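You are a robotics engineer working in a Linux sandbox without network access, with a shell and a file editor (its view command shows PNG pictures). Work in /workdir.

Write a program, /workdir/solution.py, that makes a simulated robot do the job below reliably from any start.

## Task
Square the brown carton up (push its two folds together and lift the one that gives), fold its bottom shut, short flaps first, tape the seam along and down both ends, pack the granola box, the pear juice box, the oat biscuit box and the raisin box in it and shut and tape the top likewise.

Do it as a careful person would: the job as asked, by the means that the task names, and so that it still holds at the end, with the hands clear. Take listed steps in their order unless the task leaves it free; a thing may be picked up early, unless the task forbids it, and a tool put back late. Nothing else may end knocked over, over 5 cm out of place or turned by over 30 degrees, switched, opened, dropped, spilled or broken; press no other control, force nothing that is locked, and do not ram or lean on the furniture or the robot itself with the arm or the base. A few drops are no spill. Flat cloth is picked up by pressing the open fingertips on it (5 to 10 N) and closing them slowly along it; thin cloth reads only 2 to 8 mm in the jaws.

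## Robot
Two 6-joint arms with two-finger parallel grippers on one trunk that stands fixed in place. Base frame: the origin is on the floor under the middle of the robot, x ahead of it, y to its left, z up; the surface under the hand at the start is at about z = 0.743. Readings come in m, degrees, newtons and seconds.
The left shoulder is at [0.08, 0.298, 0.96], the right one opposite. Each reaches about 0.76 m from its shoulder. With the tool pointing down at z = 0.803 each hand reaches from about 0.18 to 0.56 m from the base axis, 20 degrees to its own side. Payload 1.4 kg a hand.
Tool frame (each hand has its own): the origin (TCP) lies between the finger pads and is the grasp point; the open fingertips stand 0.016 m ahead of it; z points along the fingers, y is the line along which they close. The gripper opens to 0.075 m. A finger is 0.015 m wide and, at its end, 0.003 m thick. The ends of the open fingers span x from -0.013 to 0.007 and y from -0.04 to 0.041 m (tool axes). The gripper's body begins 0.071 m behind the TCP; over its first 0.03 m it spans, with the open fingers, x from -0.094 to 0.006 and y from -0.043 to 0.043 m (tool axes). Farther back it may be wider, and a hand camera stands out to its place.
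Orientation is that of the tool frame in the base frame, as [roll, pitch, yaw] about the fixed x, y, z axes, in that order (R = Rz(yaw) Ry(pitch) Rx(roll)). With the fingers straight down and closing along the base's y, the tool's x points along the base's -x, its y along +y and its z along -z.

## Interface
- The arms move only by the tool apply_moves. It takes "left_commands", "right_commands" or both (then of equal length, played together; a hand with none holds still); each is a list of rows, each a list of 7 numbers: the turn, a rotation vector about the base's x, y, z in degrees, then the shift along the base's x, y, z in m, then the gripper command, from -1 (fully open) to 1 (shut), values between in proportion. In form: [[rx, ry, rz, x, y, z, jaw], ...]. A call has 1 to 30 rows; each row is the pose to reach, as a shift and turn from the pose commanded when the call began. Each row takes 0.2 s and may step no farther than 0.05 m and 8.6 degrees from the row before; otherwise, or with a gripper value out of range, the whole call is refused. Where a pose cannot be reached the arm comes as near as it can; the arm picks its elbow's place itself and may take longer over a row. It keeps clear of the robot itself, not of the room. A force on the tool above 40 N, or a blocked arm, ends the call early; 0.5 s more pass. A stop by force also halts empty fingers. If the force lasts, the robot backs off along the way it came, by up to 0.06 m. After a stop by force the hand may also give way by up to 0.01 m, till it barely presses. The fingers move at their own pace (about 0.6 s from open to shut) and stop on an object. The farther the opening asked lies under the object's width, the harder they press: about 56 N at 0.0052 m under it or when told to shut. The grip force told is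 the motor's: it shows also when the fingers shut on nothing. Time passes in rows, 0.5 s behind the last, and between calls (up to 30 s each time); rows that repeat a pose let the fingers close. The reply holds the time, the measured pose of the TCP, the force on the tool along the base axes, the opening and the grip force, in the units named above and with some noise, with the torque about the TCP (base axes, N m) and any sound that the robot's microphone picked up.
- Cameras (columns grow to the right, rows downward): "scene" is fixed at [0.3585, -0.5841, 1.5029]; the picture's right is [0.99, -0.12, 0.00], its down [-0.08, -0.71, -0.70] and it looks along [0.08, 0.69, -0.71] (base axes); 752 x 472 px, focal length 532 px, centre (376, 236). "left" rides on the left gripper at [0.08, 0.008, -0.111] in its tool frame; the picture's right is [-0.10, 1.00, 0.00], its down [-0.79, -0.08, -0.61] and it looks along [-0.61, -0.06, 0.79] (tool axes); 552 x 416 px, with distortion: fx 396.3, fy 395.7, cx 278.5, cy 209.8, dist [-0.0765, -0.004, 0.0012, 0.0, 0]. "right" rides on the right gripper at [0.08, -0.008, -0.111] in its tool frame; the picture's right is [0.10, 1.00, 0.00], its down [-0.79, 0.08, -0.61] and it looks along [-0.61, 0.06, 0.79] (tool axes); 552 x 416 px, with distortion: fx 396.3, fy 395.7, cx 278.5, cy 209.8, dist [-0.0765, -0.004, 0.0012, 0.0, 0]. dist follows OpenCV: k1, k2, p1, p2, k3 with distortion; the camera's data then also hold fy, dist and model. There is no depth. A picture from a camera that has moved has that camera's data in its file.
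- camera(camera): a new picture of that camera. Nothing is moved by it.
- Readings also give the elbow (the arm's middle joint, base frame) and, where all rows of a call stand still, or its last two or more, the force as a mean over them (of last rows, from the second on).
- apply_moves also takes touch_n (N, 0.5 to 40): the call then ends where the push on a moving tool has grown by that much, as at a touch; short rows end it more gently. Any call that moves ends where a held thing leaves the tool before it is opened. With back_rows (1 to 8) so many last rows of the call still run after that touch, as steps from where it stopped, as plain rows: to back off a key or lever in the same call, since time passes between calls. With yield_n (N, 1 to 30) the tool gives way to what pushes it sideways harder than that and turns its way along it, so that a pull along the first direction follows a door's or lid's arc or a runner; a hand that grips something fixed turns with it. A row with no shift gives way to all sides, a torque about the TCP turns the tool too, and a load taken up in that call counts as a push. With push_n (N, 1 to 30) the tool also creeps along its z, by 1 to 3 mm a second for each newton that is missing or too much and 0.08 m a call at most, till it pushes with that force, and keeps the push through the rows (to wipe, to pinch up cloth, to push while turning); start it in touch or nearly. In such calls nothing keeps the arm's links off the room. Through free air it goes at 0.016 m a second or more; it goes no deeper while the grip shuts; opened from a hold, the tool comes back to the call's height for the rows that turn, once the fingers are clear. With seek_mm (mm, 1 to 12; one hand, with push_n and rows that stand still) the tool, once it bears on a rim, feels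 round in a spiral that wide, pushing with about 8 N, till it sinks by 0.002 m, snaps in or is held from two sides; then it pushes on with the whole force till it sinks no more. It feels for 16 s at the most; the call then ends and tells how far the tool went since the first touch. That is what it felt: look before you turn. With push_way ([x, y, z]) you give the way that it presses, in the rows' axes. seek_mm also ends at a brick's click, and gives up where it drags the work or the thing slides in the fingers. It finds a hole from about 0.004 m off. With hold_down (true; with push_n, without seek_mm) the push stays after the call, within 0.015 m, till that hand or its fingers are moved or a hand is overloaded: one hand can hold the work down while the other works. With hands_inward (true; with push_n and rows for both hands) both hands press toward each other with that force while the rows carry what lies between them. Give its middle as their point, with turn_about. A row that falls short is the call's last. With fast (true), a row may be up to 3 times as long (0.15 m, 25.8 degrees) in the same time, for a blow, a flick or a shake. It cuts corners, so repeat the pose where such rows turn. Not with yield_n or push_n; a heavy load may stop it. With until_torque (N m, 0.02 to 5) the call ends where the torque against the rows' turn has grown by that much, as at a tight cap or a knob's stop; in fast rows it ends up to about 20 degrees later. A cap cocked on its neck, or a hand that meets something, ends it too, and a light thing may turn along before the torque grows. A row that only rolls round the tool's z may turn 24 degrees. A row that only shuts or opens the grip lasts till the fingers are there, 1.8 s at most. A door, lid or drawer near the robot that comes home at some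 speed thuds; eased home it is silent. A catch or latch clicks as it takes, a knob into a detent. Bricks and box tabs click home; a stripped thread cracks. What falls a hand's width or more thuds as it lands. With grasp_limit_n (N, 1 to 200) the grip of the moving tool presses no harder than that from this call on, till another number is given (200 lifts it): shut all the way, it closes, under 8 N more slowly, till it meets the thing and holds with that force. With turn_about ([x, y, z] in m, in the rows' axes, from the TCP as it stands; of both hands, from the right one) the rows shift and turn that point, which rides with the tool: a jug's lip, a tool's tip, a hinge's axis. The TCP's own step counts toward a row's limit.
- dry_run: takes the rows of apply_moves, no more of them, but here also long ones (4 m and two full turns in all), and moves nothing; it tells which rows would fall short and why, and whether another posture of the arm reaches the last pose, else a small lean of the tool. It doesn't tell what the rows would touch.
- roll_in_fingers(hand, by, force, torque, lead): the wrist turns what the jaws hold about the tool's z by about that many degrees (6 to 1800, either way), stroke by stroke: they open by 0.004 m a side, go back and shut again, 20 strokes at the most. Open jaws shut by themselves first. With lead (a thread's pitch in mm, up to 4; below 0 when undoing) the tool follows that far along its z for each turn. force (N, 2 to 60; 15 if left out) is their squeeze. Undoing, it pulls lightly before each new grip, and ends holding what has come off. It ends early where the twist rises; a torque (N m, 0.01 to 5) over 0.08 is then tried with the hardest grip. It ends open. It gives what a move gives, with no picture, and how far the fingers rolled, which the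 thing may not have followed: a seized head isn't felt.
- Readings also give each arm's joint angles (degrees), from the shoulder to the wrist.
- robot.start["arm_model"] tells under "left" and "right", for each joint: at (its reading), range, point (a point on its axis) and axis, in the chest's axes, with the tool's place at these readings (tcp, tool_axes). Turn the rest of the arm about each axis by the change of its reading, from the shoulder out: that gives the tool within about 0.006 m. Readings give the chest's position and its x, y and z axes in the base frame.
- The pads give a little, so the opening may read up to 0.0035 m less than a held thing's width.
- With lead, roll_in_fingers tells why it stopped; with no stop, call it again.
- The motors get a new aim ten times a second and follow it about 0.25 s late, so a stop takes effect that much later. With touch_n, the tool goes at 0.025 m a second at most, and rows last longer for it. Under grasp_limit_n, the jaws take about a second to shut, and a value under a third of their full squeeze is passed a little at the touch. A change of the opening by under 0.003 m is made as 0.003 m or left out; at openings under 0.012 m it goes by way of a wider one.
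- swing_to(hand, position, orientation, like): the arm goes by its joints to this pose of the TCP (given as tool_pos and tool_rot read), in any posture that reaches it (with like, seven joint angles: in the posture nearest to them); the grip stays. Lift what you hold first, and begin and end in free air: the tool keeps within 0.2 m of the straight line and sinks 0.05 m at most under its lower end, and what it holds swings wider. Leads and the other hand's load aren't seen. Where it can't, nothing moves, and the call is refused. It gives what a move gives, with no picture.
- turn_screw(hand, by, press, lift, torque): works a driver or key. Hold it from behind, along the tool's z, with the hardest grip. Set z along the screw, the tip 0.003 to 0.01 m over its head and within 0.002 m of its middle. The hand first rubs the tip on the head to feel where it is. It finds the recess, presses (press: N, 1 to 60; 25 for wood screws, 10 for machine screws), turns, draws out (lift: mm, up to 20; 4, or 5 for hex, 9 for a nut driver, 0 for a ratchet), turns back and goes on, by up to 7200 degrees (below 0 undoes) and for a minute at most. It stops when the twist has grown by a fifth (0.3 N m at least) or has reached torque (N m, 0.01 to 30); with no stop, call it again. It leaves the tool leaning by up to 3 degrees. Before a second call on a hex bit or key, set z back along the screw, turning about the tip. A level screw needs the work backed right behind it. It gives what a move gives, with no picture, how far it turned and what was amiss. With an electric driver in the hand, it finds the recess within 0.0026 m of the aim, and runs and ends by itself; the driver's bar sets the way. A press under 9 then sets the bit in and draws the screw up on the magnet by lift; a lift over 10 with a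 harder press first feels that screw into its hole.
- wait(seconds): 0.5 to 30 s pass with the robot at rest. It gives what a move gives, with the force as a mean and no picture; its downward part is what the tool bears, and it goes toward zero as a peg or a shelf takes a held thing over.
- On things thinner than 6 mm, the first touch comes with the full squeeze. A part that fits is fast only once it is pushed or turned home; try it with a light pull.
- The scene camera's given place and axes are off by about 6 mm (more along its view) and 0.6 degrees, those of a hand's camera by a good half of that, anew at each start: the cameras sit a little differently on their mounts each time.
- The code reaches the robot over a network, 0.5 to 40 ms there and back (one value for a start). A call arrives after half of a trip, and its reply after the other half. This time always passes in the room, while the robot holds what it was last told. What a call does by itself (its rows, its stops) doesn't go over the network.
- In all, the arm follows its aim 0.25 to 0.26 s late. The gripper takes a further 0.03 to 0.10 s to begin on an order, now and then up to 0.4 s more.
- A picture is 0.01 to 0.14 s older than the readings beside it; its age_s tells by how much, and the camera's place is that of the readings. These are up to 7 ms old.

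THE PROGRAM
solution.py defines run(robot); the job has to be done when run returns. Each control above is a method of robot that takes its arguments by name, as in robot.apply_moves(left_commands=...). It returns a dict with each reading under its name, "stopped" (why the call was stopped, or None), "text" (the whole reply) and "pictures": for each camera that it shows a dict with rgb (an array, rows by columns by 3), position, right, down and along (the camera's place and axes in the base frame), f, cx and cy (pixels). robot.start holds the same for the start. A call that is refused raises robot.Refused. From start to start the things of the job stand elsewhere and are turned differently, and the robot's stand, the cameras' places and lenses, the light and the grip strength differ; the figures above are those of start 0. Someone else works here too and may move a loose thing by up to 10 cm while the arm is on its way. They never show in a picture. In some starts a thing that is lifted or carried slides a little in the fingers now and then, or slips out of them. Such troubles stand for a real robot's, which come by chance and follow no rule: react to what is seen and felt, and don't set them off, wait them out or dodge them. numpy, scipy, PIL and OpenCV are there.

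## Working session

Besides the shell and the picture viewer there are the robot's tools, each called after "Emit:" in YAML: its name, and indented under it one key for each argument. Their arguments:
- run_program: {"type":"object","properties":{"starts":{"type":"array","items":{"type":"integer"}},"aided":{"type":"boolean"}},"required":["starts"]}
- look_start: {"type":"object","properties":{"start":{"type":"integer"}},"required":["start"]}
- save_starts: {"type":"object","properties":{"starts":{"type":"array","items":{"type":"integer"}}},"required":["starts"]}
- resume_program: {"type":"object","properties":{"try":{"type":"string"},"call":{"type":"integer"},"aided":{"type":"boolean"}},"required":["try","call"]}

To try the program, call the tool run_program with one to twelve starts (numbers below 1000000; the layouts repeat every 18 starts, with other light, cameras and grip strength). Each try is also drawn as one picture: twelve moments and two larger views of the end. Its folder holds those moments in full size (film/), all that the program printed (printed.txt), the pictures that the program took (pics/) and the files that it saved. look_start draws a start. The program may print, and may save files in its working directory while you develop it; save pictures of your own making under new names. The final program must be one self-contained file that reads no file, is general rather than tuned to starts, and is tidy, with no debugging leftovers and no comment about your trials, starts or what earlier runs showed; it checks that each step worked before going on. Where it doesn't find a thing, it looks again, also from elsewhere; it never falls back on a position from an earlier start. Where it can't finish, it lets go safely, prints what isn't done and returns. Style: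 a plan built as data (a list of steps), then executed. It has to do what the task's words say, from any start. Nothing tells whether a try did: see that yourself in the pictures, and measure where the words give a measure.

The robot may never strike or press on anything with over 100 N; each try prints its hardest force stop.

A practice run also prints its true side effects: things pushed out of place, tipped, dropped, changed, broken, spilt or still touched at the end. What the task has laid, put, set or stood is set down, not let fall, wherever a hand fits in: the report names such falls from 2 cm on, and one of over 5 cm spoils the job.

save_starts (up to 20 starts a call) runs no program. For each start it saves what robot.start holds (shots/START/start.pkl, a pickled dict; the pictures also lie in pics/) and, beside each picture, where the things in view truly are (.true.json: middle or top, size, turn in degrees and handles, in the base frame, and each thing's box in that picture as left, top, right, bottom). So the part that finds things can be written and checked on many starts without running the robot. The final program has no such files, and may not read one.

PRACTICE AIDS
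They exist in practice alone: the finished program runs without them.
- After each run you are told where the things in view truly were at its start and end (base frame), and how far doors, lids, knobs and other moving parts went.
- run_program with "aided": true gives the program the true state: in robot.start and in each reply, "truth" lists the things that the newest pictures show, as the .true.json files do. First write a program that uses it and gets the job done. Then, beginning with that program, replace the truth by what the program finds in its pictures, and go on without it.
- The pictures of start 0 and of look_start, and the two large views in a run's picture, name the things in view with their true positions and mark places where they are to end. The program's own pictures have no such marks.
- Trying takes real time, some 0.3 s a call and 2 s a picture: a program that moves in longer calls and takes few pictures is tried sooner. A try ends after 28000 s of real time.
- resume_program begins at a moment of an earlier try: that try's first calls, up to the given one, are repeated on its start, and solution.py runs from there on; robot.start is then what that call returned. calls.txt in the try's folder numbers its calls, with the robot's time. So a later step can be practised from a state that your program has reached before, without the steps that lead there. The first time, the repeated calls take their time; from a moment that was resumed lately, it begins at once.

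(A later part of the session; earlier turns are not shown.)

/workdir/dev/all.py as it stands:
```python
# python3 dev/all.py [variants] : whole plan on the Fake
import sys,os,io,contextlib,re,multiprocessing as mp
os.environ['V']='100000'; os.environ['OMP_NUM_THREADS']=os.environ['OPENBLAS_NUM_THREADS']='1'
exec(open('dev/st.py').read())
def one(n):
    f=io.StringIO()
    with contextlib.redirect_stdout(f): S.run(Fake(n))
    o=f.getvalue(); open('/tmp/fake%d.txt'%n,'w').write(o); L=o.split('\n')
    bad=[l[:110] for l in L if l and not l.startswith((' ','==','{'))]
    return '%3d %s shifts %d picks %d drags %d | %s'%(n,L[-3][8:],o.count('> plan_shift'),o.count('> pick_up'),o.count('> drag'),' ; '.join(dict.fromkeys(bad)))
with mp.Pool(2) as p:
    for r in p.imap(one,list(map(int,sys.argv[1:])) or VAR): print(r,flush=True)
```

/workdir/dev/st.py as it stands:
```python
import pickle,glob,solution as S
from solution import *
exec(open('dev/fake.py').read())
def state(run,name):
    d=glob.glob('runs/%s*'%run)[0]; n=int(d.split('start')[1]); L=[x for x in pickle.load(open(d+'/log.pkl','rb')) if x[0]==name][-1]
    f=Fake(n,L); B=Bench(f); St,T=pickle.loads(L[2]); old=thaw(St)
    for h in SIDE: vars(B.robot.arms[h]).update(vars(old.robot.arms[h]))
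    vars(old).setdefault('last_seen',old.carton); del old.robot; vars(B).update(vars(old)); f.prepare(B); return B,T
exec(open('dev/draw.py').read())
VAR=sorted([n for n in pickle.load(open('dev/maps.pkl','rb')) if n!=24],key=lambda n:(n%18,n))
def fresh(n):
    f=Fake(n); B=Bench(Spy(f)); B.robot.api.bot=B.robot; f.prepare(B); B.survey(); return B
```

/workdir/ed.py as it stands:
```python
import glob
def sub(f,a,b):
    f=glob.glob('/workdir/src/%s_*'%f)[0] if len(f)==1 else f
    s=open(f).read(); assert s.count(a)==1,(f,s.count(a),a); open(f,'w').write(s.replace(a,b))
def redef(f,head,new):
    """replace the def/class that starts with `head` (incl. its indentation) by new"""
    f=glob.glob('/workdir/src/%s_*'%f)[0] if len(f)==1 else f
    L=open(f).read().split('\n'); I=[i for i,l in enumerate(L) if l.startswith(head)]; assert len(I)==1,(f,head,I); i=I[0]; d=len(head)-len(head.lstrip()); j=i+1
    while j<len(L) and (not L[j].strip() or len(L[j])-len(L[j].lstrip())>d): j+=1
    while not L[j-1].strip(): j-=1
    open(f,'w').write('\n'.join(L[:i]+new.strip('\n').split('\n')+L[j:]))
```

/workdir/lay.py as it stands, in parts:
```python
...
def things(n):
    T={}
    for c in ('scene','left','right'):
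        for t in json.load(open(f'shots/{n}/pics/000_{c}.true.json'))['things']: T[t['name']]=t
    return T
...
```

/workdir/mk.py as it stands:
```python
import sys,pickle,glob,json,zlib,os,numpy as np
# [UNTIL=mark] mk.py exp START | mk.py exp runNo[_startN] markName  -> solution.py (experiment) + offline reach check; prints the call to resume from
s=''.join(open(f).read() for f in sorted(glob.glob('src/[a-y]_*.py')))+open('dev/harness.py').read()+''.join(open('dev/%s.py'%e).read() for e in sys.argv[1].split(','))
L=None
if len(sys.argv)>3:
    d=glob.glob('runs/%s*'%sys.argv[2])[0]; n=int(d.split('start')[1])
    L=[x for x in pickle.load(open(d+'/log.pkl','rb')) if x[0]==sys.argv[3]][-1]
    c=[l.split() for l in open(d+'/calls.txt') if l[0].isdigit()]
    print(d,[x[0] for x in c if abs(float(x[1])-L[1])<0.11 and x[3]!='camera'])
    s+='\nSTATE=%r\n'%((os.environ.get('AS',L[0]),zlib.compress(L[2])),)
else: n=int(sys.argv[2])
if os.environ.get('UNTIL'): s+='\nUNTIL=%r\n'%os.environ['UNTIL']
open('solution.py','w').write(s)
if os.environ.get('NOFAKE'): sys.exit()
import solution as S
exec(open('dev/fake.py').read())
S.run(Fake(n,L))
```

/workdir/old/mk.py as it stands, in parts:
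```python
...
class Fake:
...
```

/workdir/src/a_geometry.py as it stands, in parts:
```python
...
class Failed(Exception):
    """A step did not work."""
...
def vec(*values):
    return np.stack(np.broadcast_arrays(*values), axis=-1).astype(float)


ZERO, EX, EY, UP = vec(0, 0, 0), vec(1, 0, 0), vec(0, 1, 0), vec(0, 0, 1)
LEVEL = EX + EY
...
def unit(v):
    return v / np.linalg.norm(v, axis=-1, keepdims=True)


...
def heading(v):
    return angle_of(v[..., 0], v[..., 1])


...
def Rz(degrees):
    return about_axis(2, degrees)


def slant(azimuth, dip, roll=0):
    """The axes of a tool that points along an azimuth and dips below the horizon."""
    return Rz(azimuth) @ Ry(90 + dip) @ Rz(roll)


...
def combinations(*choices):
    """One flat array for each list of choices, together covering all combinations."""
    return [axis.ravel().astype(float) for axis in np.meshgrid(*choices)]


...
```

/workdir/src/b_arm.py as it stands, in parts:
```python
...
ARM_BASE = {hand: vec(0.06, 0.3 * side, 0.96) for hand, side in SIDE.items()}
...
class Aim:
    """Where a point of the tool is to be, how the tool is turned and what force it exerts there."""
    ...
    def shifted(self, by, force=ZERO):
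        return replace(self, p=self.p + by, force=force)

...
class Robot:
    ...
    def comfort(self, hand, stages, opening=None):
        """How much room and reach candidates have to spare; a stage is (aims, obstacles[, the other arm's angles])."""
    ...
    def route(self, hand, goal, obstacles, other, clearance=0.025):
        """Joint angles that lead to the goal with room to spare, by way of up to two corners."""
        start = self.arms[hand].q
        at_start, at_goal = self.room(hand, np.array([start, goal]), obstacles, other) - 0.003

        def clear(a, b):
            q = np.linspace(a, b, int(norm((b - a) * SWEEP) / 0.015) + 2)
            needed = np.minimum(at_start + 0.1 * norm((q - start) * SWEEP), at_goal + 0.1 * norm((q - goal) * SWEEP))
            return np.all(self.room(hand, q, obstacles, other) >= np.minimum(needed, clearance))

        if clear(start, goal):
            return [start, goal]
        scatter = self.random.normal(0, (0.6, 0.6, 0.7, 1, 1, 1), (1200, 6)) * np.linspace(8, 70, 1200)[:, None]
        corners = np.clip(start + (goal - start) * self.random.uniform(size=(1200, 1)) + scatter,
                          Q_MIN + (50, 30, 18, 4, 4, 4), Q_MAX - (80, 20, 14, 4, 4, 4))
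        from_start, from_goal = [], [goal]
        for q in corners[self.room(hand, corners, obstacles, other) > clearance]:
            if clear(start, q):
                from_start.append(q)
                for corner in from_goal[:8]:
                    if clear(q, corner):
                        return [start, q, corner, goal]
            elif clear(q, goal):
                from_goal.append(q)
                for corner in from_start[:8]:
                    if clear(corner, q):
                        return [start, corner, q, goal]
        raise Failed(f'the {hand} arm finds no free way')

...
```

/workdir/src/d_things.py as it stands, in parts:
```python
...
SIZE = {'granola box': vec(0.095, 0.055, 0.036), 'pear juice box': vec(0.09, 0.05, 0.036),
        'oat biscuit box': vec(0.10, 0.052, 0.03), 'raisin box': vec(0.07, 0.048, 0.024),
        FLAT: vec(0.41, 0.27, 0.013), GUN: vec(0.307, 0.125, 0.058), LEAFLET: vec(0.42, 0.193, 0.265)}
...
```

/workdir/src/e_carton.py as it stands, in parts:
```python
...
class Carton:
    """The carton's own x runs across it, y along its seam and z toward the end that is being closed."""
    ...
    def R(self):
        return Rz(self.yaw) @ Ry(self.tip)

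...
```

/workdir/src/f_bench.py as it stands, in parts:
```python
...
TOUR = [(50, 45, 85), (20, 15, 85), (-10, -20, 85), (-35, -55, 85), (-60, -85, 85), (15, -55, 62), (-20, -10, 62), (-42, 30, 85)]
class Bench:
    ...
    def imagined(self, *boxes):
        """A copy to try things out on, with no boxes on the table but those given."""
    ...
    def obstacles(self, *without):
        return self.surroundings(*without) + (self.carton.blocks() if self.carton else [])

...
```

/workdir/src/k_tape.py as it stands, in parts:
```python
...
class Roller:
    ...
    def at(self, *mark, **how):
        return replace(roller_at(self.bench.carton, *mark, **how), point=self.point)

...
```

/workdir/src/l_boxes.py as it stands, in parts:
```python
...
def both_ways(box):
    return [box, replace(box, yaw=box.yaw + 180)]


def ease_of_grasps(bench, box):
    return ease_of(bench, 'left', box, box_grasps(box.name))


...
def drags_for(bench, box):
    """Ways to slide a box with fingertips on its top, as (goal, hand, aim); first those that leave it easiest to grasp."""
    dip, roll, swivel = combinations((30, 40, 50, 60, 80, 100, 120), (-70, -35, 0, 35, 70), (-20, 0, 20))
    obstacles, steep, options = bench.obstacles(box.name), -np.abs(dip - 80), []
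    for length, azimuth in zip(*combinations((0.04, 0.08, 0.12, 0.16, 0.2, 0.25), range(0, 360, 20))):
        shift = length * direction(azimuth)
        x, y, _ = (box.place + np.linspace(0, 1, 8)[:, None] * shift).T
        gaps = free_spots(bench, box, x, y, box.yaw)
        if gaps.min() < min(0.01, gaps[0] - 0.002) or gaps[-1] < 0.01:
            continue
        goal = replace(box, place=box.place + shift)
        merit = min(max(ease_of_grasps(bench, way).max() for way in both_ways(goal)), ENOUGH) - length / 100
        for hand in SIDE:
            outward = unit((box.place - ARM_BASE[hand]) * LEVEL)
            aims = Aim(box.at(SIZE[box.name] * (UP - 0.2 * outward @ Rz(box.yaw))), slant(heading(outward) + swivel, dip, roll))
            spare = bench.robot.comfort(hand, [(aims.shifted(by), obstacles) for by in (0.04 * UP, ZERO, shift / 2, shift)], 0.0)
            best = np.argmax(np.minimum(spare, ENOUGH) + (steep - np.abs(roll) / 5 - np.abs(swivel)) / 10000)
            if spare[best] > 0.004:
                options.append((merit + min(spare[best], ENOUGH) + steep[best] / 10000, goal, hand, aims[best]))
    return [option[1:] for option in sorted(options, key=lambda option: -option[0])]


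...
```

```bash
cd /workdir && cat > /tmp/e.py <<'EOF'
exec(open('ed.py').read())
sub('b',"""        raise Failed(f'the {hand} arm finds no free way')""","""        if clearance < 0.01:
            raise Failed(f'the {hand} arm finds no free way')
        return self.route(hand, goal, obstacles, other, clearance - 0.01)""")
EOF
python3 /tmp/e.py; NOFAKE=1 python3 mk.py p 0;  python3 dev/all.py 7 11; for n in 7 11; do grep -E "> (choose|drag|pick_up|put_down|plan_shift)|== mark" /tmp/fake$n.txt | cut -c1-110 | awk '/fail2/{exit}1' | tail -22; done
```

```text
  7 end 658.0 cpu 24 shifts 6 picks 6 drags 1 | pack a box: no box can be grasped ; GAVE UP (Failed) at pack4
 11 end 982.5 cpu 34 shifts 7 picks 10 drags 2 | 
  > put_down (0.60 -0.20 70)
== mark tape 407.7 cpu 9
  > choose_station (0.43 0.01 56) -> (0.44 0.00 10) spare 0.012 
  > plan_shift (0.43 0.01 56) -> (0.44 0.00 10)
  > choose_station (0.44 0.00 10) -> (0.44 0.00 10) spare 0.009 
== mark flip 467.3 cpu 12
  > choose_station (0.44 0.00 10) -> (0.50 0.01 -40) spare 0.018 
  > plan_shift (0.44 0.00 10) -> (0.50 0.01 -40)
  > pick_up oat biscuit box (0.39 0.46 75) off -0.015 dip 70
== mark pack1 522.8 cpu 14
  > choose_station (0.50 0.01 -40) -> (0.50 0.01 -40) spare 0.018 
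  > pick_up raisin box (0.47 0.57 31) off 0.015 dip 55
== mark pack2 558.5 cpu 15
  > choose_station (0.50 0.01 -40) -> (0.50 0.01 -40) spare 0.020 
  > pick_up granola box (0.27 0.37 24) off 0.015 dip 90
  > put_down (0.38 0.43 22)
  > pick_up granola box (0.38 0.43 22) off 0.000 dip 60
== mark pack3 606.0 cpu 16
  > choose_station (0.50 0.01 -40) -> (0.50 0.01 -40) spare 0.020 
== mark fail1 606.0 cpu 17
== mark rec1 612.5 cpu 17
  > choose_station (0.50 0.01 -40) -> (0.50 0.01 -40) spare 0.020 
  > choose_station (0.38 -0.03 -40) -> (0.38 -0.03 -40) spare 0.018 
  > drag granola box (0.69 0.02 20) -> (0.67 0.14 20) left z [ 0.7  -0.31 -0.64] nx -0.77
  > pick_up granola box (0.67 0.14 20) off 0.000 dip 45
  > put_down (0.55 0.27 -4)
  > pick_up granola box (0.55 0.27 -4) off -0.015 dip 70
== mark pack4 698.1 cpu 20
  > choose_station (0.38 -0.03 -40) -> (0.38 -0.03 -40) spare 0.021 
  > choose_station (0.38 -0.03 -40) -> (0.38 -0.03 -40) spare 0.021 
  > choose_station (0.38 -0.03 -40) -> (0.43 -0.06 0) spare 0.038 
  > plan_shift (0.38 -0.03 -40) -> (0.43 -0.06 0)
== mark shorts2 779.6 cpu 22
  > choose_station (0.43 -0.06 0) -> (0.40 0.01 56) spare 0.000 
  > plan_shift (0.43 -0.06 0) -> (0.40 0.01 56)
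  > choose_station (0.40 0.01 56) -> (0.40 0.01 56) spare 0.023 
== mark longs2 867.1 cpu 29
  > choose_station (0.40 0.01 56) -> (0.40 0.01 56) spare 0.000 
  > pick_up tape gun (0.17 -0.58 351) off -0.060 dip 80
  > put_down (0.17 -0.58 351)
== mark tape2 979.2 cpu 34
== mark home 979.2 cpu 34
== mark clear 982.5 cpu 34
== mark end 982.5 cpu 34
```

```bash
cd /workdir && cat > /tmp/t1.py <<'EOF'
import os; os.environ['V']='0'
exec(open('dev/st.py').read())
B=fresh(7); box=B.things['pear juice box']; B=B.imagined(box); B.carton=Carton(vec(.5,.01,B.z),-40,0,0,True); print(box)
print([ease_of_grasps(B,w).max().round(3) for w in both_ways(box)])
dip, roll, swivel = combinations(range(30,131,10), range(-110,111,20), range(-90,91,15))
for off in (0,.2,.35):
  outward = unit((box.place - ARM_BASE['left']) * LEVEL)
  aims = Aim(box.at(SIZE[box.name] * (UP +off * outward @ Rz(box.yaw))), slant(heading(outward) + swivel, dip, roll))
  sp=B.robot.comfort('left',[(aims.shifted(by),B.obstacles(box.name)) for by in (.04*UP,ZERO,.12*EX)],0.)
  for i in np.argsort(-sp)[:5]: print(off,sp[i].round(3),dip[i],roll[i],swivel[i],aims.R[i][2].round(2))
EOF
python3 /tmp/t1.py
```

```text
Thing(name='pear juice box', place=array([0.169, 0.435, 0.734]), yaw=np.float64(95.51233634121533))
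[np.float64(-0.01), np.float64(-0.0)]
0 0.006 130.0 10.0 -30.0 [ 0.63 -0.11 -0.77]
0 0.006 130.0 -10.0 -45.0 [ 0.63  0.11 -0.77]
0 0.006 30.0 110.0 90.0 [ 0.3   0.81 -0.5 ]
0 0.006 130.0 10.0 -45.0 [ 0.63 -0.11 -0.77]
0 0.006 130.0 -10.0 -30.0 [ 0.63  0.11 -0.77]
0.2 0.018 130.0 10.0 15.0 [ 0.63 -0.11 -0.77]
0.2 0.018 130.0 30.0 15.0 [ 0.56 -0.32 -0.77]
0.2 0.018 130.0 -10.0 15.0 [ 0.63  0.11 -0.77]
0.2 0.018 130.0 50.0 15.0 [ 0.41 -0.49 -0.77]
0.2 0.018 130.0 30.0 30.0 [ 0.56 -0.32 -0.77]
0.35 0.028 130.0 -10.0 30.0 [ 0.63  0.11 -0.77]
0.35 0.028 120.0 10.0 15.0 [ 0.49 -0.09 -0.87]
0.35 0.028 130.0 50.0 45.0 [ 0.41 -0.49 -0.77]
0.35 0.028 120.0 -10.0 0.0 [ 0.49  0.09 -0.87]
0.35 0.028 130.0 -30.0 30.0 [ 0.56  0.32 -0.77]
```

```bash
cd /workdir && cat > /tmp/e.py <<'EOF'
exec(open('ed.py').read())
sub('l',"""            aims = Aim(box.at(SIZE[box.name] * (UP - 0.2 * outward @ Rz(box.yaw))), slant(heading(outward) + swivel, dip, roll))
""","""            spots = UP + np.clip((dip[:, None] - 80) / 100, -0.2, 0.3) * outward @ Rz(box.yaw)
            aims = Aim(box.at(SIZE[box.name] * spots), slant(heading(outward) + swivel, dip, roll))
""")
EOF
python3 /tmp/e.py; NOFAKE=1 python3 mk.py p 0;  python3 dev/all.py
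```

```text
  0 end 886.2 cpu 17 shifts 6 picks 9 drags 0 | 
  1 end 912.0 cpu 26 shifts 6 picks 9 drags 2 | 
 19 end 913.2 cpu 19 shifts 6 picks 10 drags 0 | 
  2 end 943.3 cpu 22 shifts 6 picks 11 drags 1 | 
 92 end 934.9 cpu 20 shifts 5 picks 11 drags 2 | 
  3 end 967.1 cpu 36 shifts 7 picks 9 drags 3 | 
 21 end 959.2 cpu 23 shifts 6 picks 12 drags 1 | 
  4 end 948.3 cpu 45 shifts 7 picks 11 drags 1 | 
 58 end 921.5 cpu 22 shifts 6 picks 11 drags 0 | 
  5 end 897.0 cpu 22 shifts 6 picks 9 drags 1 | 
 23 end 936.4 cpu 23 shifts 5 picks 11 drags 2 | 
  6 end 905.2 cpu 26 shifts 7 picks 9 drags 0 | 
  7 end 956.5 cpu 22 shifts 8 picks 10 drags 2 | 
 25 end 908.9 cpu 23 shifts 6 picks 10 drags 2 | 
  8 end 915.7 cpu 22 shifts 6 picks 10 drags 1 | 
  9 end 944.4 cpu 22 shifts 7 picks 10 drags 1 | 
 10 end 851.7 cpu 25 shifts 6 picks 7 drags 0 | 
 11 end 982.5 cpu 34 shifts 7 picks 10 drags 2 | 
 29 end 930.8 cpu 20 shifts 6 picks 11 drags 1 | 
 12 end 905.5 cpu 21 shifts 6 picks 10 drags 0 | 
 13 end 875.2 cpu 21 shifts 7 picks 8 drags 0 | 
 14 end 877.5 cpu 20 shifts 5 picks 9 drags 1 | 
 15 end 955.7 cpu 35 shifts 6 picks 12 drags 1 | 
 16 end 946.6 cpu 22 shifts 5 picks 12 drags 1 | 
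106 end 858.3 cpu 16 shifts 5 picks 9 drags 0 | 
 17 end 864.3 cpu 22 shifts 6 picks 8 drags 0 | 
 89 end 911.6 cpu 22 shifts 5 picks 10 drags 2 | 
```

```bash
cd /workdir
NOFAKE=1 python3 mk.py p 0
```

```text
(no output)
```

Emit:
run_program:
  starts: [3,4,6,12,16,11]
  aided: true

```text
start 3: the program ran to its end; ended at 221 s after 141 calls; force stops 0; side effects: none; picture: runs/089_start3/film.png
truly, at the start (base frame, m): brown carton middle [0.467, -0.284, 0.746], turned -100.0 degrees; granola box middle [0.412, -0.008, 0.762], turned 172.0 degrees; brown carton inside top [0.423, -0.276, 0.832], turned -100.0 degrees; pear juice box middle [0.474, 0.119, 0.762], turned -103.0 degrees; oat biscuit box middle [0.646, -0.093, 0.759], turned 170.0 degrees; raisin box middle [0.539, -0.097, 0.756], turned -91.0 degrees; brown carton left bottom flap middle [0.384, -0.234, 0.753], turned to 0.0 degrees (shut 90.0, open 0.0); brown carton front bottom flap middle [0.374, -0.268, 0.746], turned to 0.0 degrees (shut 90.0, open 0.0); brown carton left wall middle [0.473, -0.249, 0.753], turned to 2.0 degrees (shut 90.0, open 0.0); brown carton back bottom flap middle [0.345, -0.435, 0.755], turned to 0.0 degrees (shut 90.0, open 0.0); brown carton right bottom flap middle [0.343, -0.471, 0.749], turned to -0.0 degrees (shut 90.0, open 0.0); brown carton back wall middle [0.438, -0.451, 0.755], turned to 178.0 degrees (shut 90.0, open 0.0); brown carton left top flap middle [0.561, -0.265, 0.753], turned to 0.0 degrees (shut 90.0, open 0.0); brown carton front top flap middle [0.559, -0.3, 0.746], turned to 0.0 degrees (shut 90.0, open 0.0); brown carton right wall middle [0.431, -0.486, 0.749], turned to 2.0 degrees (shut 90.0, open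 0.0); brown carton back top flap middle [0.53, -0.468, 0.755], turned to 0.0 degrees (shut 90.0, open 0.0)
truly, at the end (base frame, m): brown carton middle [0.423, -0.186, 0.746], turned -89.0 degrees; granola box middle [0.4, 0.21, 0.762], turned -109.0 degrees; brown carton inside top [0.378, -0.186, 0.832], turned -89.0 degrees; pear juice box middle [0.474, 0.119, 0.762], turned -103.0 degrees; oat biscuit box middle [0.623, 0.021, 0.759], turned 171.0 degrees; raisin box middle [0.603, 0.176, 0.756], turned -12.0 degrees; brown carton back bottom flap middle [0.331, -0.357, 0.755], turned to 0.0 degrees (shut 90.0, open 0.0); brown carton right bottom flap middle [0.335, -0.392, 0.749], turned to -0.0 degrees (shut 90.0, open 0.0); brown carton front bottom flap middle [0.329, -0.187, 0.746], turned to 0.0 degrees (shut 90.0, open 0.0); brown carton left bottom flap middle [0.332, -0.152, 0.753], turned to 0.0 degrees (shut 90.0, open 0.0); brown carton back wall middle [0.425, -0.356, 0.755], turned to 178.0 degrees (shut 90.0, open 0.0); brown carton right wall middle [0.425, -0.391, 0.749], turned to 2.0 degrees (shut 90.0, open 0.0); brown carton left wall middle [0.422, -0.151, 0.753], turned to 2.0 degrees (shut 90.0, open 0.0); brown carton back top flap middle [0.519, -0.354, 0.755], turned to 0.0 degrees (shut 90.0, open 0.0); brown carton right top flap middle [0.515, -0.39, 0.749], turned to -0.0 degrees (shut 90.0, open 0.0); brown carton front top flap middle [0.517, -0.185, 0.746], turned to 0.0 degrees (shut 90.0, open 0.0)
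truly, parts that move: brown carton left bottom flap turns from 90 (shut) to 0 (open) degrees: 0 at the start, 0 to 0 on the way, 0 at the end; brown carton front bottom flap turns from 90 (shut) to 0 (open) degrees: 0 at the start, 0 to 0 on the way, 0 at the end; brown carton left wall turns from 90 (shut) to 0 (open) degrees: 2 at the start, 2 to 2 on the way, 2 at the end; brown carton back bottom flap turns from 90 (shut) to 0 (open) degrees: 0 at the start, 0 to 0 on the way, 0 at the end; brown carton right bottom flap turns from 90 (shut) to 0 (open) degrees: -0 at the start, -0 to -0 on the way, -0 at the end; brown carton back wall turns from 90 (shut) to 0 (open) degrees: 178 at the start, 178 to 178 on the way, 178 at the end; brown carton left top flap turns from 90 (shut) to 0 (open) degrees: 0 at the start, 0 to 0 on the way, 0 at the end; brown carton front top flap turns from 90 (shut) to 0 (open) degrees: 0 at the start, 0 to 0 on the way, 0 at the end

start 4: the program ran to its end; ended at 120 s after 77 calls; force stops 0; side effects: none; picture: runs/089_start4/film.png
truly, at the start (base frame, m): granola box middle [0.441, -0.017, 0.75], turned -67.0 degrees; brown carton inside top [0.462, -0.29, 0.82], turned -80.0 degrees; pear juice box middle [0.522, 0.103, 0.75], turned -131.0 degrees; oat biscuit box middle [0.594, -0.067, 0.747], turned 130.0 degrees; raisin box middle [0.649, 0.049, 0.744], turned -95.0 degrees; brown carton left bottom flap middle [0.411, -0.264, 0.741], turned to 0.0 degrees (shut 90.0, open 0.0); brown carton front bottom flap middle [0.413, -0.299, 0.734], turned to 0.0 degrees (shut 90.0, open 0.0); brown carton left wall middle [0.499, -0.248, 0.741], turned to 2.0 degrees (shut 90.0, open 0.0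); brown carton back bottom flap middle [0.443, -0.466, 0.744], turned to 0.0 degrees (shut 90.0, open 0.0); brown carton left top flap middle [0.588, -0.232, 0.741], turned to 0.0 degrees (shut 90.0, open 0.0); brown carton front top flap middle [0.598, -0.265, 0.734], turned to 0.0 degrees (shut 90.0, open 0.0); brown carton right bottom flap middle [0.453, -0.5, 0.737], turned to -0.0 degrees (shut 90.0, open 0.0); brown carton back wall middle [0.536, -0.449, 0.744], turned to 178.0 degrees (shut 90.0, open 0.0); brown carton right wall middle [0.542, -0.484, 0.737], turned to 2.0 degrees (shut 90.0, open 0.0); brown carton back top flap middle [0.628, -0.433, 0.744], turned to 0.0 degrees (shut 90.0, open 0.0); brown carton right top flap middle [0.63, -0.468, 0.737], turned to -0.0 degrees (shut 90.0, open 0.0)
truly, at the end (base frame, m): brown carton middle [0.452, -0.11, 0.734], turned -91.0 degrees; granola box middle [0.448, 0.251, 0.75], turned -7.0 degrees; brown carton inside top [0.408, -0.109, 0.821], turned -91.0 degrees; pear juice box middle [0.571, 0.212, 0.75], turned 169.0 degrees; oat biscuit box middle [0.698, 0.176, 0.747], turned 139.0 degrees; raisin box middle [0.649, 0.049, 0.744], turned -95.0 degrees; brown carton back bottom flap middle [0.356, -0.279, 0.744], turned to 0.0 degrees (shut 90.0, open 0.0); brown carton right bottom flap middle [0.359, -0.314, 0.737], turned to 0.0 degrees (shut 90.0, open 0.0); brown carton front bottom flap middle [0.358, -0.109, 0.734], turned to -0.0 degrees (shut 90.0, open 0.0); brown carton back wall middle [0.45, -0.28, 0.744], turned to 178.0 degrees (shut 90.0, open 0.0); brown carton left bottom flap middle [0.363, -0.074, 0.741], turned to 0.0 degrees (shut 90.0, open 0.0); brown carton right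 wall middle [0.449, -0.315, 0.737], turned to 2.0 degrees (shut 90.0, open 0.0); brown carton left wall middle [0.453, -0.075, 0.741], turned to 2.0 degrees (shut 90.0, open 0.0); brown carton back top flap middle [0.544, -0.281, 0.744], turned to 0.0 degrees (shut 90.0, open 0.0); brown carton right top flap middle [0.539, -0.316, 0.737], turned to 0.0 degrees (shut 90.0, open 0.0)
truly, parts that move: brown carton left bottom flap turns from 90 (shut) to 0 (open) degrees: 0 at the start, 0 to 0 on the way, 0 at the end; brown carton front bottom flap turns from 90 (shut) to 0 (open) degrees: 0 at the start, 0 to 0 on the way, -0 at the end; brown carton left wall turns from 90 (shut) to 0 (open) degrees: 2 at the start, 2 to 2 on the way, 2 at the end; brown carton back bottom flap turns from 90 (shut) to 0 (open) degrees: 0 at the start, 0 to 0 on the way, 0 at the end; brown carton left top flap turns from 90 (shut) to 0 (open) degrees: 0 at the start, 0 to 0 on the way, 0 at the end; brown carton front top flap turns from 90 (shut) to 0 (open) degrees: 0 at the start, 0 to 0 on the way, 0 at the end; brown carton right bottom flap turns from 90 (shut) to 0 (open) degrees: -0 at the start, -0 to -0 on the way, 0 at the end; brown carton back wall turns from 90 (shut) to 0 (open) degrees: 178 at the start, 178 to 178 on the way, 178 at the end

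start 6: the program ran to its end; ended at 65 s after 42 calls; force stops 0; side effects: none; picture: runs/089_start6/film.png
truly, at the start (base frame, m): brown carton middle [0.402, -0.086, 0.74], turned -83.0 degrees; granola box middle [0.474, 0.134, 0.756], turned 169.0 degrees; brown carton inside top [0.358, -0.092, 0.827], turned -83.0 degrees; pear juice box middle [0.35, 0.105, 0.756], turned 166.0 degrees; oat biscuit box middle [0.487, 0.322, 0.753], turned -23.0 degrees; raisin box middle [0.331, 0.196, 0.75], turned 13.0 degrees; brown carton left bottom flap middle [0.308, -0.063, 0.747], turned to 0.0 degrees (shut 90.0, open 0.0); brown carton front bottom flap middle [0.309, -0.098, 0.74], turned to 0.0 degrees (shut 90.0, open 0.0); brown carton left wall middle [0.398, -0.051, 0.747], turned to 2.0 degrees (shut 90.0, open 0.0); brown carton left top flap middle [0.487, -0.04, 0.747], turned to 0.0 degrees (shut 90.0, open 0.0); brown carton back bottom flap middle [0.33, -0.266, 0.75], turned to 0.0 degrees (shut 90.0, open 0.0); brown carton front top flap middle [0.495, -0.074, 0.74], turned to 0.0 degrees (shut 90.0, open 0.0); brown carton back wall middle [0.423, -0.255, 0.75], turned to 178.0 degrees (shut 90.0, open 0.0); brown carton right bottom flap middle [0.338, -0.301, 0.743], turned to -0.0 degrees (shut 90.0, open 0.0); brown carton right wall middle [0.428, -0.29, 0.743], turned to 2.0 degrees (shut 90.0, open 0.0); brown carton back top flap middle [0.516, -0.243, 0.75], turned to 0.0 degrees (shut 90.0, open 0.0)
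truly, at the end (base frame, m): brown carton middle [0.415, -0.134, 0.74], turned -122.0 degrees; granola box middle [0.474, 0.134, 0.756], turned 169.0 degrees; brown carton inside top [0.377, -0.11, 0.827], turned -122.0 degrees; pear juice box middle [0.35, 0.105, 0.756], turned 166.0 degrees; oat biscuit box middle [0.487, 0.322, 0.753], turned -23.0 degrees; raisin box middle [0.331, 0.196, 0.75], turned 13.0 degrees; brown carton back bottom flap middle [0.244, -0.227, 0.75], turned to 0.8 degrees (shut 90.0, open 0.0); brown carton right bottom flap middle [0.229, -0.259, 0.743], turned to -0.5 degrees (shut 90.0, open 0.0); brown carton back wall middle [0.324, -0.277, 0.75], turned to 178.0 degrees (shut 90.0, open 0.0); brown carton right wall middle [0.305, -0.307, 0.743], turned to 2.0 degrees (shut 90.0, open 0.0); brown carton back top flap middle [0.403, -0.327, 0.75], turned to -0.3 degrees (shut 90.0, open 0.0); brown carton right top flap middle [0.381, -0.355, 0.743], turned to 0.1 degrees (shut 90.0, open 0.0); brown carton front bottom flap middle [0.335, -0.083, 0.74], turned to 0.2 degrees (shut 90.0, open 0.0); brown carton left bottom flap middle [0.357, -0.056, 0.747], turned to 0.0 degrees (shut 90.0, open 0.0); brown carton left wall middle [0.433, -0.104, 0.747], turned to 2.0 degrees (shut 90.0, open 0.0); brown carton front top flap middle [0.494, -0.184, 0.74], turned to 0.2 degrees (shut 90.0, open 0.0)
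truly, parts that move: brown carton left bottom flap turns from 90 (shut) to 0 (open) degrees: 0 at the start, 0 to 0 on the way, 0 at the end; brown carton front bottom flap turns from 90 (shut) to 0 (open) degrees: 0 at the start, 0 to 0.2 on the way, 0.2 at the end; brown carton left wall turns from 90 (shut) to 0 (open) degrees: 2 at the start, 2 to 2 on the way, 2 at the end; brown carton left top flap turns from 90 (shut) to 0 (open) degrees: 0 at the start, 0 to 0 on the way, 0 at the end; brown carton back bottom flap turns from 90 (shut) to 0 (open) degrees: 0 at the start, 0 to 1 on the way, 0.8 at the end; brown carton front top flap turns from 90 (shut) to 0 (open) degrees: 0 at the start, 0 to 0.2 on the way, 0.2 at the end; brown carton back wall turns from 90 (shut) to 0 (open) degrees: 178 at the start, 178 to 178 on the way, 178 at the end; brown carton right bottom flap turns from 90 (shut) to 0 (open) degrees: -0 at the start, -0.6 to -0 on the way, -0.5 at the end

start 12: the program ran to its end; ended at 61 s after 40 calls; force stops 0; side effects: none; picture: runs/089_start12/film.png
truly, at the start (base frame, m): brown carton middle [0.495, -0.036, 0.748], turned -62.0 degrees; granola box middle [0.345, 0.218, 0.764], turned -9.0 degrees; brown carton inside top [0.456, -0.058, 0.835], turned -62.0 degrees; pear juice box middle [0.446, 0.39, 0.764], turned 91.0 degrees; oat biscuit box middle [0.566, 0.263, 0.761], turned -65.0 degrees; raisin box middle [0.481, 0.158, 0.758], turned 22.0 degrees; brown carton left bottom flap middle [0.4, -0.048, 0.755], turned to 0.0 degrees (shut 90.0, open 0.0); brown carton front bottom flap middle [0.413, -0.081, 0.748], turned to 0.0 degrees (shut 90.0, open 0.0); brown carton left wall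 middle [0.479, -0.006, 0.755], turned to 2.0 degrees (shut 90.0, open 0.0); brown carton back bottom flap middle [0.494, -0.231, 0.758], turned to 0.0 degrees (shut 90.0, open 0.0); brown carton left top flap middle [0.558, 0.037, 0.755], turned to 0.0 degrees (shut 90.0, open 0.0); brown carton front top flap middle [0.578, 0.008, 0.748], turned to 0.0 degrees (shut 90.0, open 0.0); brown carton right bottom flap middle [0.514, -0.26, 0.751], turned to -0.0 degrees (shut 90.0, open 0.0); brown carton back wall middle [0.576, -0.186, 0.758], turned to 178.0 degrees (shut 90.0, open 0.0); brown carton right wall middle [0.593, -0.217, 0.751], turned to 2.0 degrees (shut 90.0, open 0.0)
truly, at the end (base frame, m): brown carton middle [0.462, -0.122, 0.748], turned -108.0 degrees; granola box middle [0.345, 0.218, 0.764], turned -9.0 degrees; brown carton inside top [0.419, -0.108, 0.835], turned -108.0 degrees; pear juice box middle [0.446, 0.39, 0.764], turned 91.0 degrees; oat biscuit box middle [0.566, 0.263, 0.761], turned -65.0 degrees; raisin box middle [0.481, 0.158, 0.758], turned 22.0 degrees; brown carton back bottom flap middle [0.319, -0.254, 0.758], turned to 0.0 degrees (shut 90.0, open 0.0); brown carton right bottom flap middle [0.312, -0.288, 0.751], turned to -0.0 degrees (shut 90.0, open 0.0); brown carton back wall middle [0.408, -0.283, 0.758], turned to 178.0 degrees (shut 90.0, open 0.0); brown carton right wall middle [0.397, -0.317, 0.751], turned to 2.0 degrees (shut 90.0, open 0.0); brown carton front bottom flap middle [0.373, -0.092, 0.748], turned to 0.0 degrees (shut 90.0, open 0.0); brown carton left bottom flap middle [0.388, -0.06, 0.755], turned to 0.0 degrees (shut 90.0, open 0.0); brown carton back top flap middle [0.497, -0.313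, 0.758], turned to 0.0 degrees (shut 90.0, open 0.0); brown carton right top flap middle [0.482, -0.345, 0.751], turned to -0.0 degrees (shut 90.0, open 0.0); brown carton left wall middle [0.473, -0.089, 0.755], turned to 2.0 degrees (shut 90.0, open 0.0); brown carton front top flap middle [0.551, -0.152, 0.748], turned to 0.0 degrees (shut 90.0, open 0.0)
truly, parts that move: brown carton left bottom flap turns from 90 (shut) to 0 (open) degrees: 0 at the start, 0 to 0 on the way, 0 at the end; brown carton front bottom flap turns from 90 (shut) to 0 (open) degrees: 0 at the start, 0 to 0 on the way, 0 at the end; brown carton left wall turns from 90 (shut) to 0 (open) degrees: 2 at the start, 2 to 2 on the way, 2 at the end; brown carton back bottom flap turns from 90 (shut) to 0 (open) degrees: 0 at the start, 0 to 0 on the way, 0 at the end; brown carton left top flap turns from 90 (shut) to 0 (open) degrees: 0 at the start, 0 to 0 on the way, 0 at the end; brown carton front top flap turns from 90 (shut) to 0 (open) degrees: 0 at the start, 0 to 0 on the way, 0 at the end; brown carton right bottom flap turns from 90 (shut) to 0 (open) degrees: -0 at the start, -0 to -0 on the way, -0 at the end; brown carton back wall turns from 90 (shut) to 0 (open) degrees: 178 at the start, 178 to 178 on the way, 178 at the end

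start 16: the program ran to its end; ended at 283 s after 172 calls; force stops 0; side effects: none; picture: runs/089_start16/film.png
truly, at the start (base frame, m): brown carton middle [0.392, -0.254, 0.737], turned -106.0 degrees; granola box middle [0.434, -0.025, 0.753], turned -29.0 degrees; brown carton inside top [0.349, -0.242, 0.824], turned -106.0 degrees; pear juice box middle [0.485, 0.136, 0.753], turned 18.0 degrees; oat biscuit box middle [0.655, 0.053, 0.75], turned -11.0 degrees; raisin box middle [0.586, -0.114, 0.747], turned 112.0 degrees; brown carton left bottom flap middle [0.314, -0.196, 0.744], turned to 0.0 degrees (shut 90.0, open 0.0); brown carton front bottom flap middle [0.301, -0.228, 0.737], turned to 0.0 degrees (shut 90.0, open 0.0); brown carton left wall middle [0.401, -0.22, 0.744], turned to 2.0 degrees (shut 90.0, open 0.0); brown carton back bottom flap middle [0.255, -0.392, 0.747], turned to 0.0 degrees (shut 90.0, open 0.0); brown carton back wall middle [0.346, -0.417, 0.747], turned to 178.0 degrees (shut 90.0, open 0.0); brown carton left top flap middle [0.488, -0.244, 0.744], turned to 0.0 degrees (shut 90.0, open 0.0); brown carton front top flap middle [0.482, -0.279, 0.737], turned to 0.0 degrees (shut 90.0, open 0.0); brown carton back top flap middle [0.436, -0.443, 0.747], turned to 0.0 degrees (shut 90.0, open 0.0)
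truly, at the end (base frame, m): brown carton middle [0.363, -0.204, 0.872], turned -36.0 degrees; granola box middle [0.379, 0.188, 0.753], turned -19.0 degrees; brown carton inside top [0.413, -0.134, 0.917], turned -36.0 degrees; pear juice box middle [0.525, 0.074, 0.753], turned -87.0 degrees; oat biscuit box middle [0.655, 0.053, 0.75], turned -11.0 degrees; raisin box middle [0.586, 0.172, 0.747], turned 168.0 degrees; brown carton front bottom flap middle [0.368, -0.197, 0.965], turned to 12.7 degrees (shut 90.0, open 0.0); brown carton left bottom flap middle [0.35, -0.09, 0.923], turned to 84.7 degrees (shut 90.0, open 0.0); brown carton left wall middle [0.316, -0.064, 0.872], turned to 88.6 degrees (shut 90.0, open 0.0); brown carton right bottom flap middle [0.481, -0.181, 0.931], turned to 73.3 degrees (shut 90.0, open 0.0); brown carton back bottom flap middle [0.468, -0.065, 0.966], turned to -1.2 degrees (shut 90.0, open 0.0); brown carton front top flap middle [0.362, -0.205, 0.778], turned to -0.5 degrees (shut 90.0, open 0.0); brown carton right wall middle [0.514, -0.206, 0.872], turned to 88.6 degrees (shut 90.0, open 0.0); brown carton back wall middle [0.467, -0.066, 0.872], turned to 91.4 degrees (shut 90.0, open 0.0); brown carton left top flap middle [0.316, -0.064, 0.782], turned to 0.1 degrees (shut 90.0, open 0.0); brown carton right top flap middle [0.514, -0.206, 0.782], turned to -0.0 degrees (shut 90.0, open 0.0)
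truly, parts that move: brown carton left bottom flap turns from 90 (shut) to 0 (open) degrees: 0 at the start, 0 to 108.5 on the way, 84.7 at the end; brown carton front bottom flap turns from 90 (shut) to 0 (open) degrees: 0 at the start, 0 to 30.3 on the way, 12.7 at the end; brown carton left wall turns from 90 (shut) to 0 (open) degrees: 2 at the start, 2 to 135 on the way, 88.6 at the end; brown carton back bottom flap turns from 90 (shut) to 0 (open) degrees: 0 at the start, -8.2 to 12.3 on the way, -1.2 at the end; brown carton back wall turns from 90 (shut) to 0 (open) degrees: 178 at the start, 45 to 178 on the way, 91.4 at the end; brown carton left top flap turns from 90 (shut) to 0 (open) degrees: 0 at the start, 0 to 0.1 on the way, 0.1 at the end; brown carton front top flap turns from 90 (shut) to 0 (open) degrees: 0 at the start, -10.3 to 5.3 on the way, -0.5 at the end; brown carton back top flap turns from 90 (shut) to 0 (open) degrees: 0 at the start, 0 to 0.1 on the way, 0.1 at the end

start 11: the program ran to its end; ended at 149 s after 91 calls; force stops 0; side effects: none; picture: runs/089_start11/film.png
truly, at the start (base frame, m): brown carton middle [0.353, -0.126, 0.75], turned -149.0 degrees; granola box middle [0.69, 0.018, 0.767], turned 14.0 degrees; brown carton inside top [0.33, -0.088, 0.837], turned -149.0 degrees; pear juice box middle [0.363, 0.12, 0.767], turned -122.0 degrees; oat biscuit box middle [0.633, -0.071, 0.764], turned -38.0 degrees; raisin box middle [0.49, 0.172, 0.761], turned -73.0 degrees; brown carton left wall middle [0.383, -0.108, 0.757], turned to 2.0 degrees (shut 90.0, open 0.0); brown carton front bottom flap middle [0.304, -0.046, 0.75], turned to 0.0 degrees (shut 90.0, open 0.0); brown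 carton left bottom flap middle [0.336, -0.031, 0.757], turned to 0.0 degrees (shut 90.0, open 0.0); brown carton back wall middle [0.208, -0.215, 0.76], turned to 178.0 degrees (shut 90.0, open 0.0); brown carton front top flap middle [0.402, -0.206, 0.75], turned to 0.0 degrees (shut 90.0, open 0.0); brown carton left top flap middle [0.43, -0.185, 0.757], turned to 0.0 degrees (shut 90.0, open 0.0); brown carton back bottom flap middle [0.159, -0.135, 0.76], turned to 0.0 degrees (shut 90.0, open 0.0); brown carton back top flap middle [0.257, -0.295, 0.76], turned to 0.0 degrees (shut 90.0, open 0.0); leaflet middle [0.538, -0.353, 0.881], turned -135.0 degrees
truly, at the end (base frame, m): brown carton middle [0.376, -0.014, 0.75], turned -123.0 degrees; granola box middle [0.69, 0.018, 0.767], turned 14.0 degrees; brown carton inside top [0.338, 0.011, 0.837], turned -123.0 degrees; pear juice box middle [0.595, 0.189, 0.767], turned -162.0 degrees; oat biscuit box middle [0.549, 0.291, 0.764], turned -1.0 degrees; raisin box middle [0.581, 0.092, 0.761], turned 8.0 degrees; brown carton back wall middle [0.284, -0.156, 0.76], turned to 178.0 degrees (shut 90.0, open 0.0); brown carton back bottom flap middle [0.205, -0.106, 0.76], turned to 0.0 degrees (shut 90.0, open 0.0); brown carton right top flap middle [0.341, -0.235, 0.753], turned to -0.1 degrees (shut 90.0, open 0.0); brown carton back top flap middle [0.363, -0.207, 0.76], turned to 0.4 degrees (shut 90.0, open 0.0); brown carton left bottom flap middle [0.319, 0.065, 0.757], turned to 0.2 degrees (shut 90.0, open 0.0); brown carton front bottom flap middle [0.297, 0.037, 0.75], turned to 0.0 degrees (shut 90.0, open 0.0); brown carton left wall middle [0.395, 0.016, 0.757], turned to 2.0 degrees (shut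 90.0, open 0.0); brown carton front top flap middle [0.455, -0.064, 0.75], turned to 0.0 degrees (shut 90.0, open 0.0); leaflet middle [0.538, -0.353, 0.881], turned -135.0 degrees; brown carton left top flap middle [0.471, -0.033, 0.757], turned to 0.0 degrees (shut 90.0, open 0.0)
truly, parts that move: brown carton left wall turns from 90 (shut) to 0 (open) degrees: 2 at the start, 2 to 2 on the way, 2 at the end; brown carton front bottom flap turns from 90 (shut) to 0 (open) degrees: 0 at the start, 0 to 0 on the way, 0 at the end; brown carton left bottom flap turns from 90 (shut) to 0 (open) degrees: 0 at the start, -0.2 to 0.2 on the way, 0.2 at the end; brown carton back wall turns from 90 (shut) to 0 (open) degrees: 178 at the start, 178 to 178 on the way, 178 at the end; brown carton front top flap turns from 90 (shut) to 0 (open) degrees: 0 at the start, 0 to 0 on the way, 0 at the end; brown carton left top flap turns from 90 (shut) to 0 (open) degrees: 0 at the start, 0 to 0 on the way, 0 at the end; brown carton back bottom flap turns from 90 (shut) to 0 (open) degrees: 0 at the start, 0 to 0.1 on the way, 0 at the end; brown carton back top flap turns from 90 (shut) to 0 (open) degrees: 0 at the start, 0 to 0.4 on the way, 0.4 at the end
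```

```bash
cd /workdir && for n in 3 6 12 16; do echo "=== $n"; tail -12 runs/089_start$n/printed.txt | cut -c1-200; done
```

```text
=== 3
=== 6
=== 12
=== 16
```

```bash
cd /workdir && for n in 3 6 12 16; do echo "=== $n"; tail -16 runs/089_start$n/out.txt | cut -c1-200; done
```

```text
=== 3
   spot raisin box gran -0,-20,1 | pear 4,-3,-1 | oat  8,2,-1 | rais 24,-11,-3 | tape 3,-5,1 | leaf -4,-8,0 | z -6
  > put_down (0.60 0.17 -14)
  > plan_shift (0.45 -0.37 -10) -> (0.42 -0.28 0)
      lag [-0.  8. -0.] [ 3. 14.  0.]
      lag [-0. -1. -0.] [2. 5. 0.]
      lag [ 0. -1. -0.] [1. 4. 0.]
   peek#61 t=221 | err [-3. -9. -8.] -1 wall 2.0 
  File "solution.py", line 1176, in look
    return self.glance(doubt, guesses, flaps)
  File "solution.py", line 2448, in _g
    try: views,fit=_glance(B,*a,**k)
  File "solution.py", line 1158, in glance
    guesses = (guesses or [self.carton]) + [self.last_seen] * (self.last_seen.tip != self.carton.tip)
TypeError: can't multiply sequence by non-int of type 'numpy.bool'

== mark end 221.1 cpu 33
=== 6
  > choose_station (0.41 -0.17 7) -> (0.39 -0.24 -30) spare 0.021 
  > plan_shift (0.41 -0.17 7) -> (0.37 -0.20 -30)
   !! 36.4 apply_moves ['left hand out of reach, approached as far as the arm can: row 11 (row 11: the arm would meet the other arm; short by 0.011 m and 1.0 degrees)']
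      lag [-3. 12.  0.] [-7. -2.  0.]
      lag [-4.  3.  0.] [1. 1. 0.]
      lag [-3.  3.  0.] [1. 0. 0.]
   peek#21 t=65 | err [ 1.  1. -6.] 2 wall 2.0 
  File "solution.py", line 1176, in look
    return self.glance(doubt, guesses, flaps)
  File "solution.py", line 2448, in _g
    try: views,fit=_glance(B,*a,**k)
  File "solution.py", line 1158, in glance
    guesses = (guesses or [self.carton]) + [self.last_seen] * (self.last_seen.tip != self.carton.tip)
TypeError: can't multiply sequence by non-int of type 'numpy.bool'

== mark end 65.0 cpu 13
=== 12
   peek#18 t=22 | err [-1. -4. -5.] -0 wall 2.0 
  > choose_station (0.53 -0.11 28) -> (0.42 -0.20 -20) spare 0.024 
  > plan_shift (0.53 -0.11 28) -> (0.42 -0.20 -20)
      lag [ 35. -37.   0.] [ -0. -25.   0.]
      lag [  7. -17.   0.] [  2. -17.   0.]
      lag [  2. -13.   0.] [  2. -16.   0.]
   peek#21 t=61 | err [-15.   3.  -5.] -1 wall 2.0 
  File "solution.py", line 1176, in look
    return self.glance(doubt, guesses, flaps)
  File "solution.py", line 2448, in _g
    try: views,fit=_glance(B,*a,**k)
  File "solution.py", line 1158, in glance
    guesses = (guesses or [self.carton]) + [self.last_seen] * (self.last_seen.tip != self.carton.tip)
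TypeError: can't multiply sequence by non-int of type 'numpy.bool'

== mark end 60.6 cpu 10
=== 16
== mark shorts 257.7 cpu 23
  > choose_station (0.39 0.01 9) -> (0.43 -0.15 46) spare 0.014 
  > plan_shift (0.39 0.01 9) -> (0.43 -0.15 46)
      lag [  5. -40.  -0.] [ 14. -16.  -0.]
      lag [ 4. -1. -0.] [-6.  1. -0.]
      lag [ 3. -1. -0.] [-2.  0. -0.]
   peek#65 t=282 | err [ 15. -15.  -3.] -8 wall 88.6 fb=13 lb=85 rb=73
  File "solution.py", line 1176, in look
    return self.glance(doubt, guesses, flaps)
  File "solution.py", line 2448, in _g
    try: views,fit=_glance(B,*a,**k)
  File "solution.py", line 1158, in glance
    guesses = (guesses or [self.carton]) + [self.last_seen] * (self.last_seen.tip != self.carton.tip)
TypeError: can't multiply sequence by non-int of type 'numpy.bool'

== mark end 282.4 cpu 24
```

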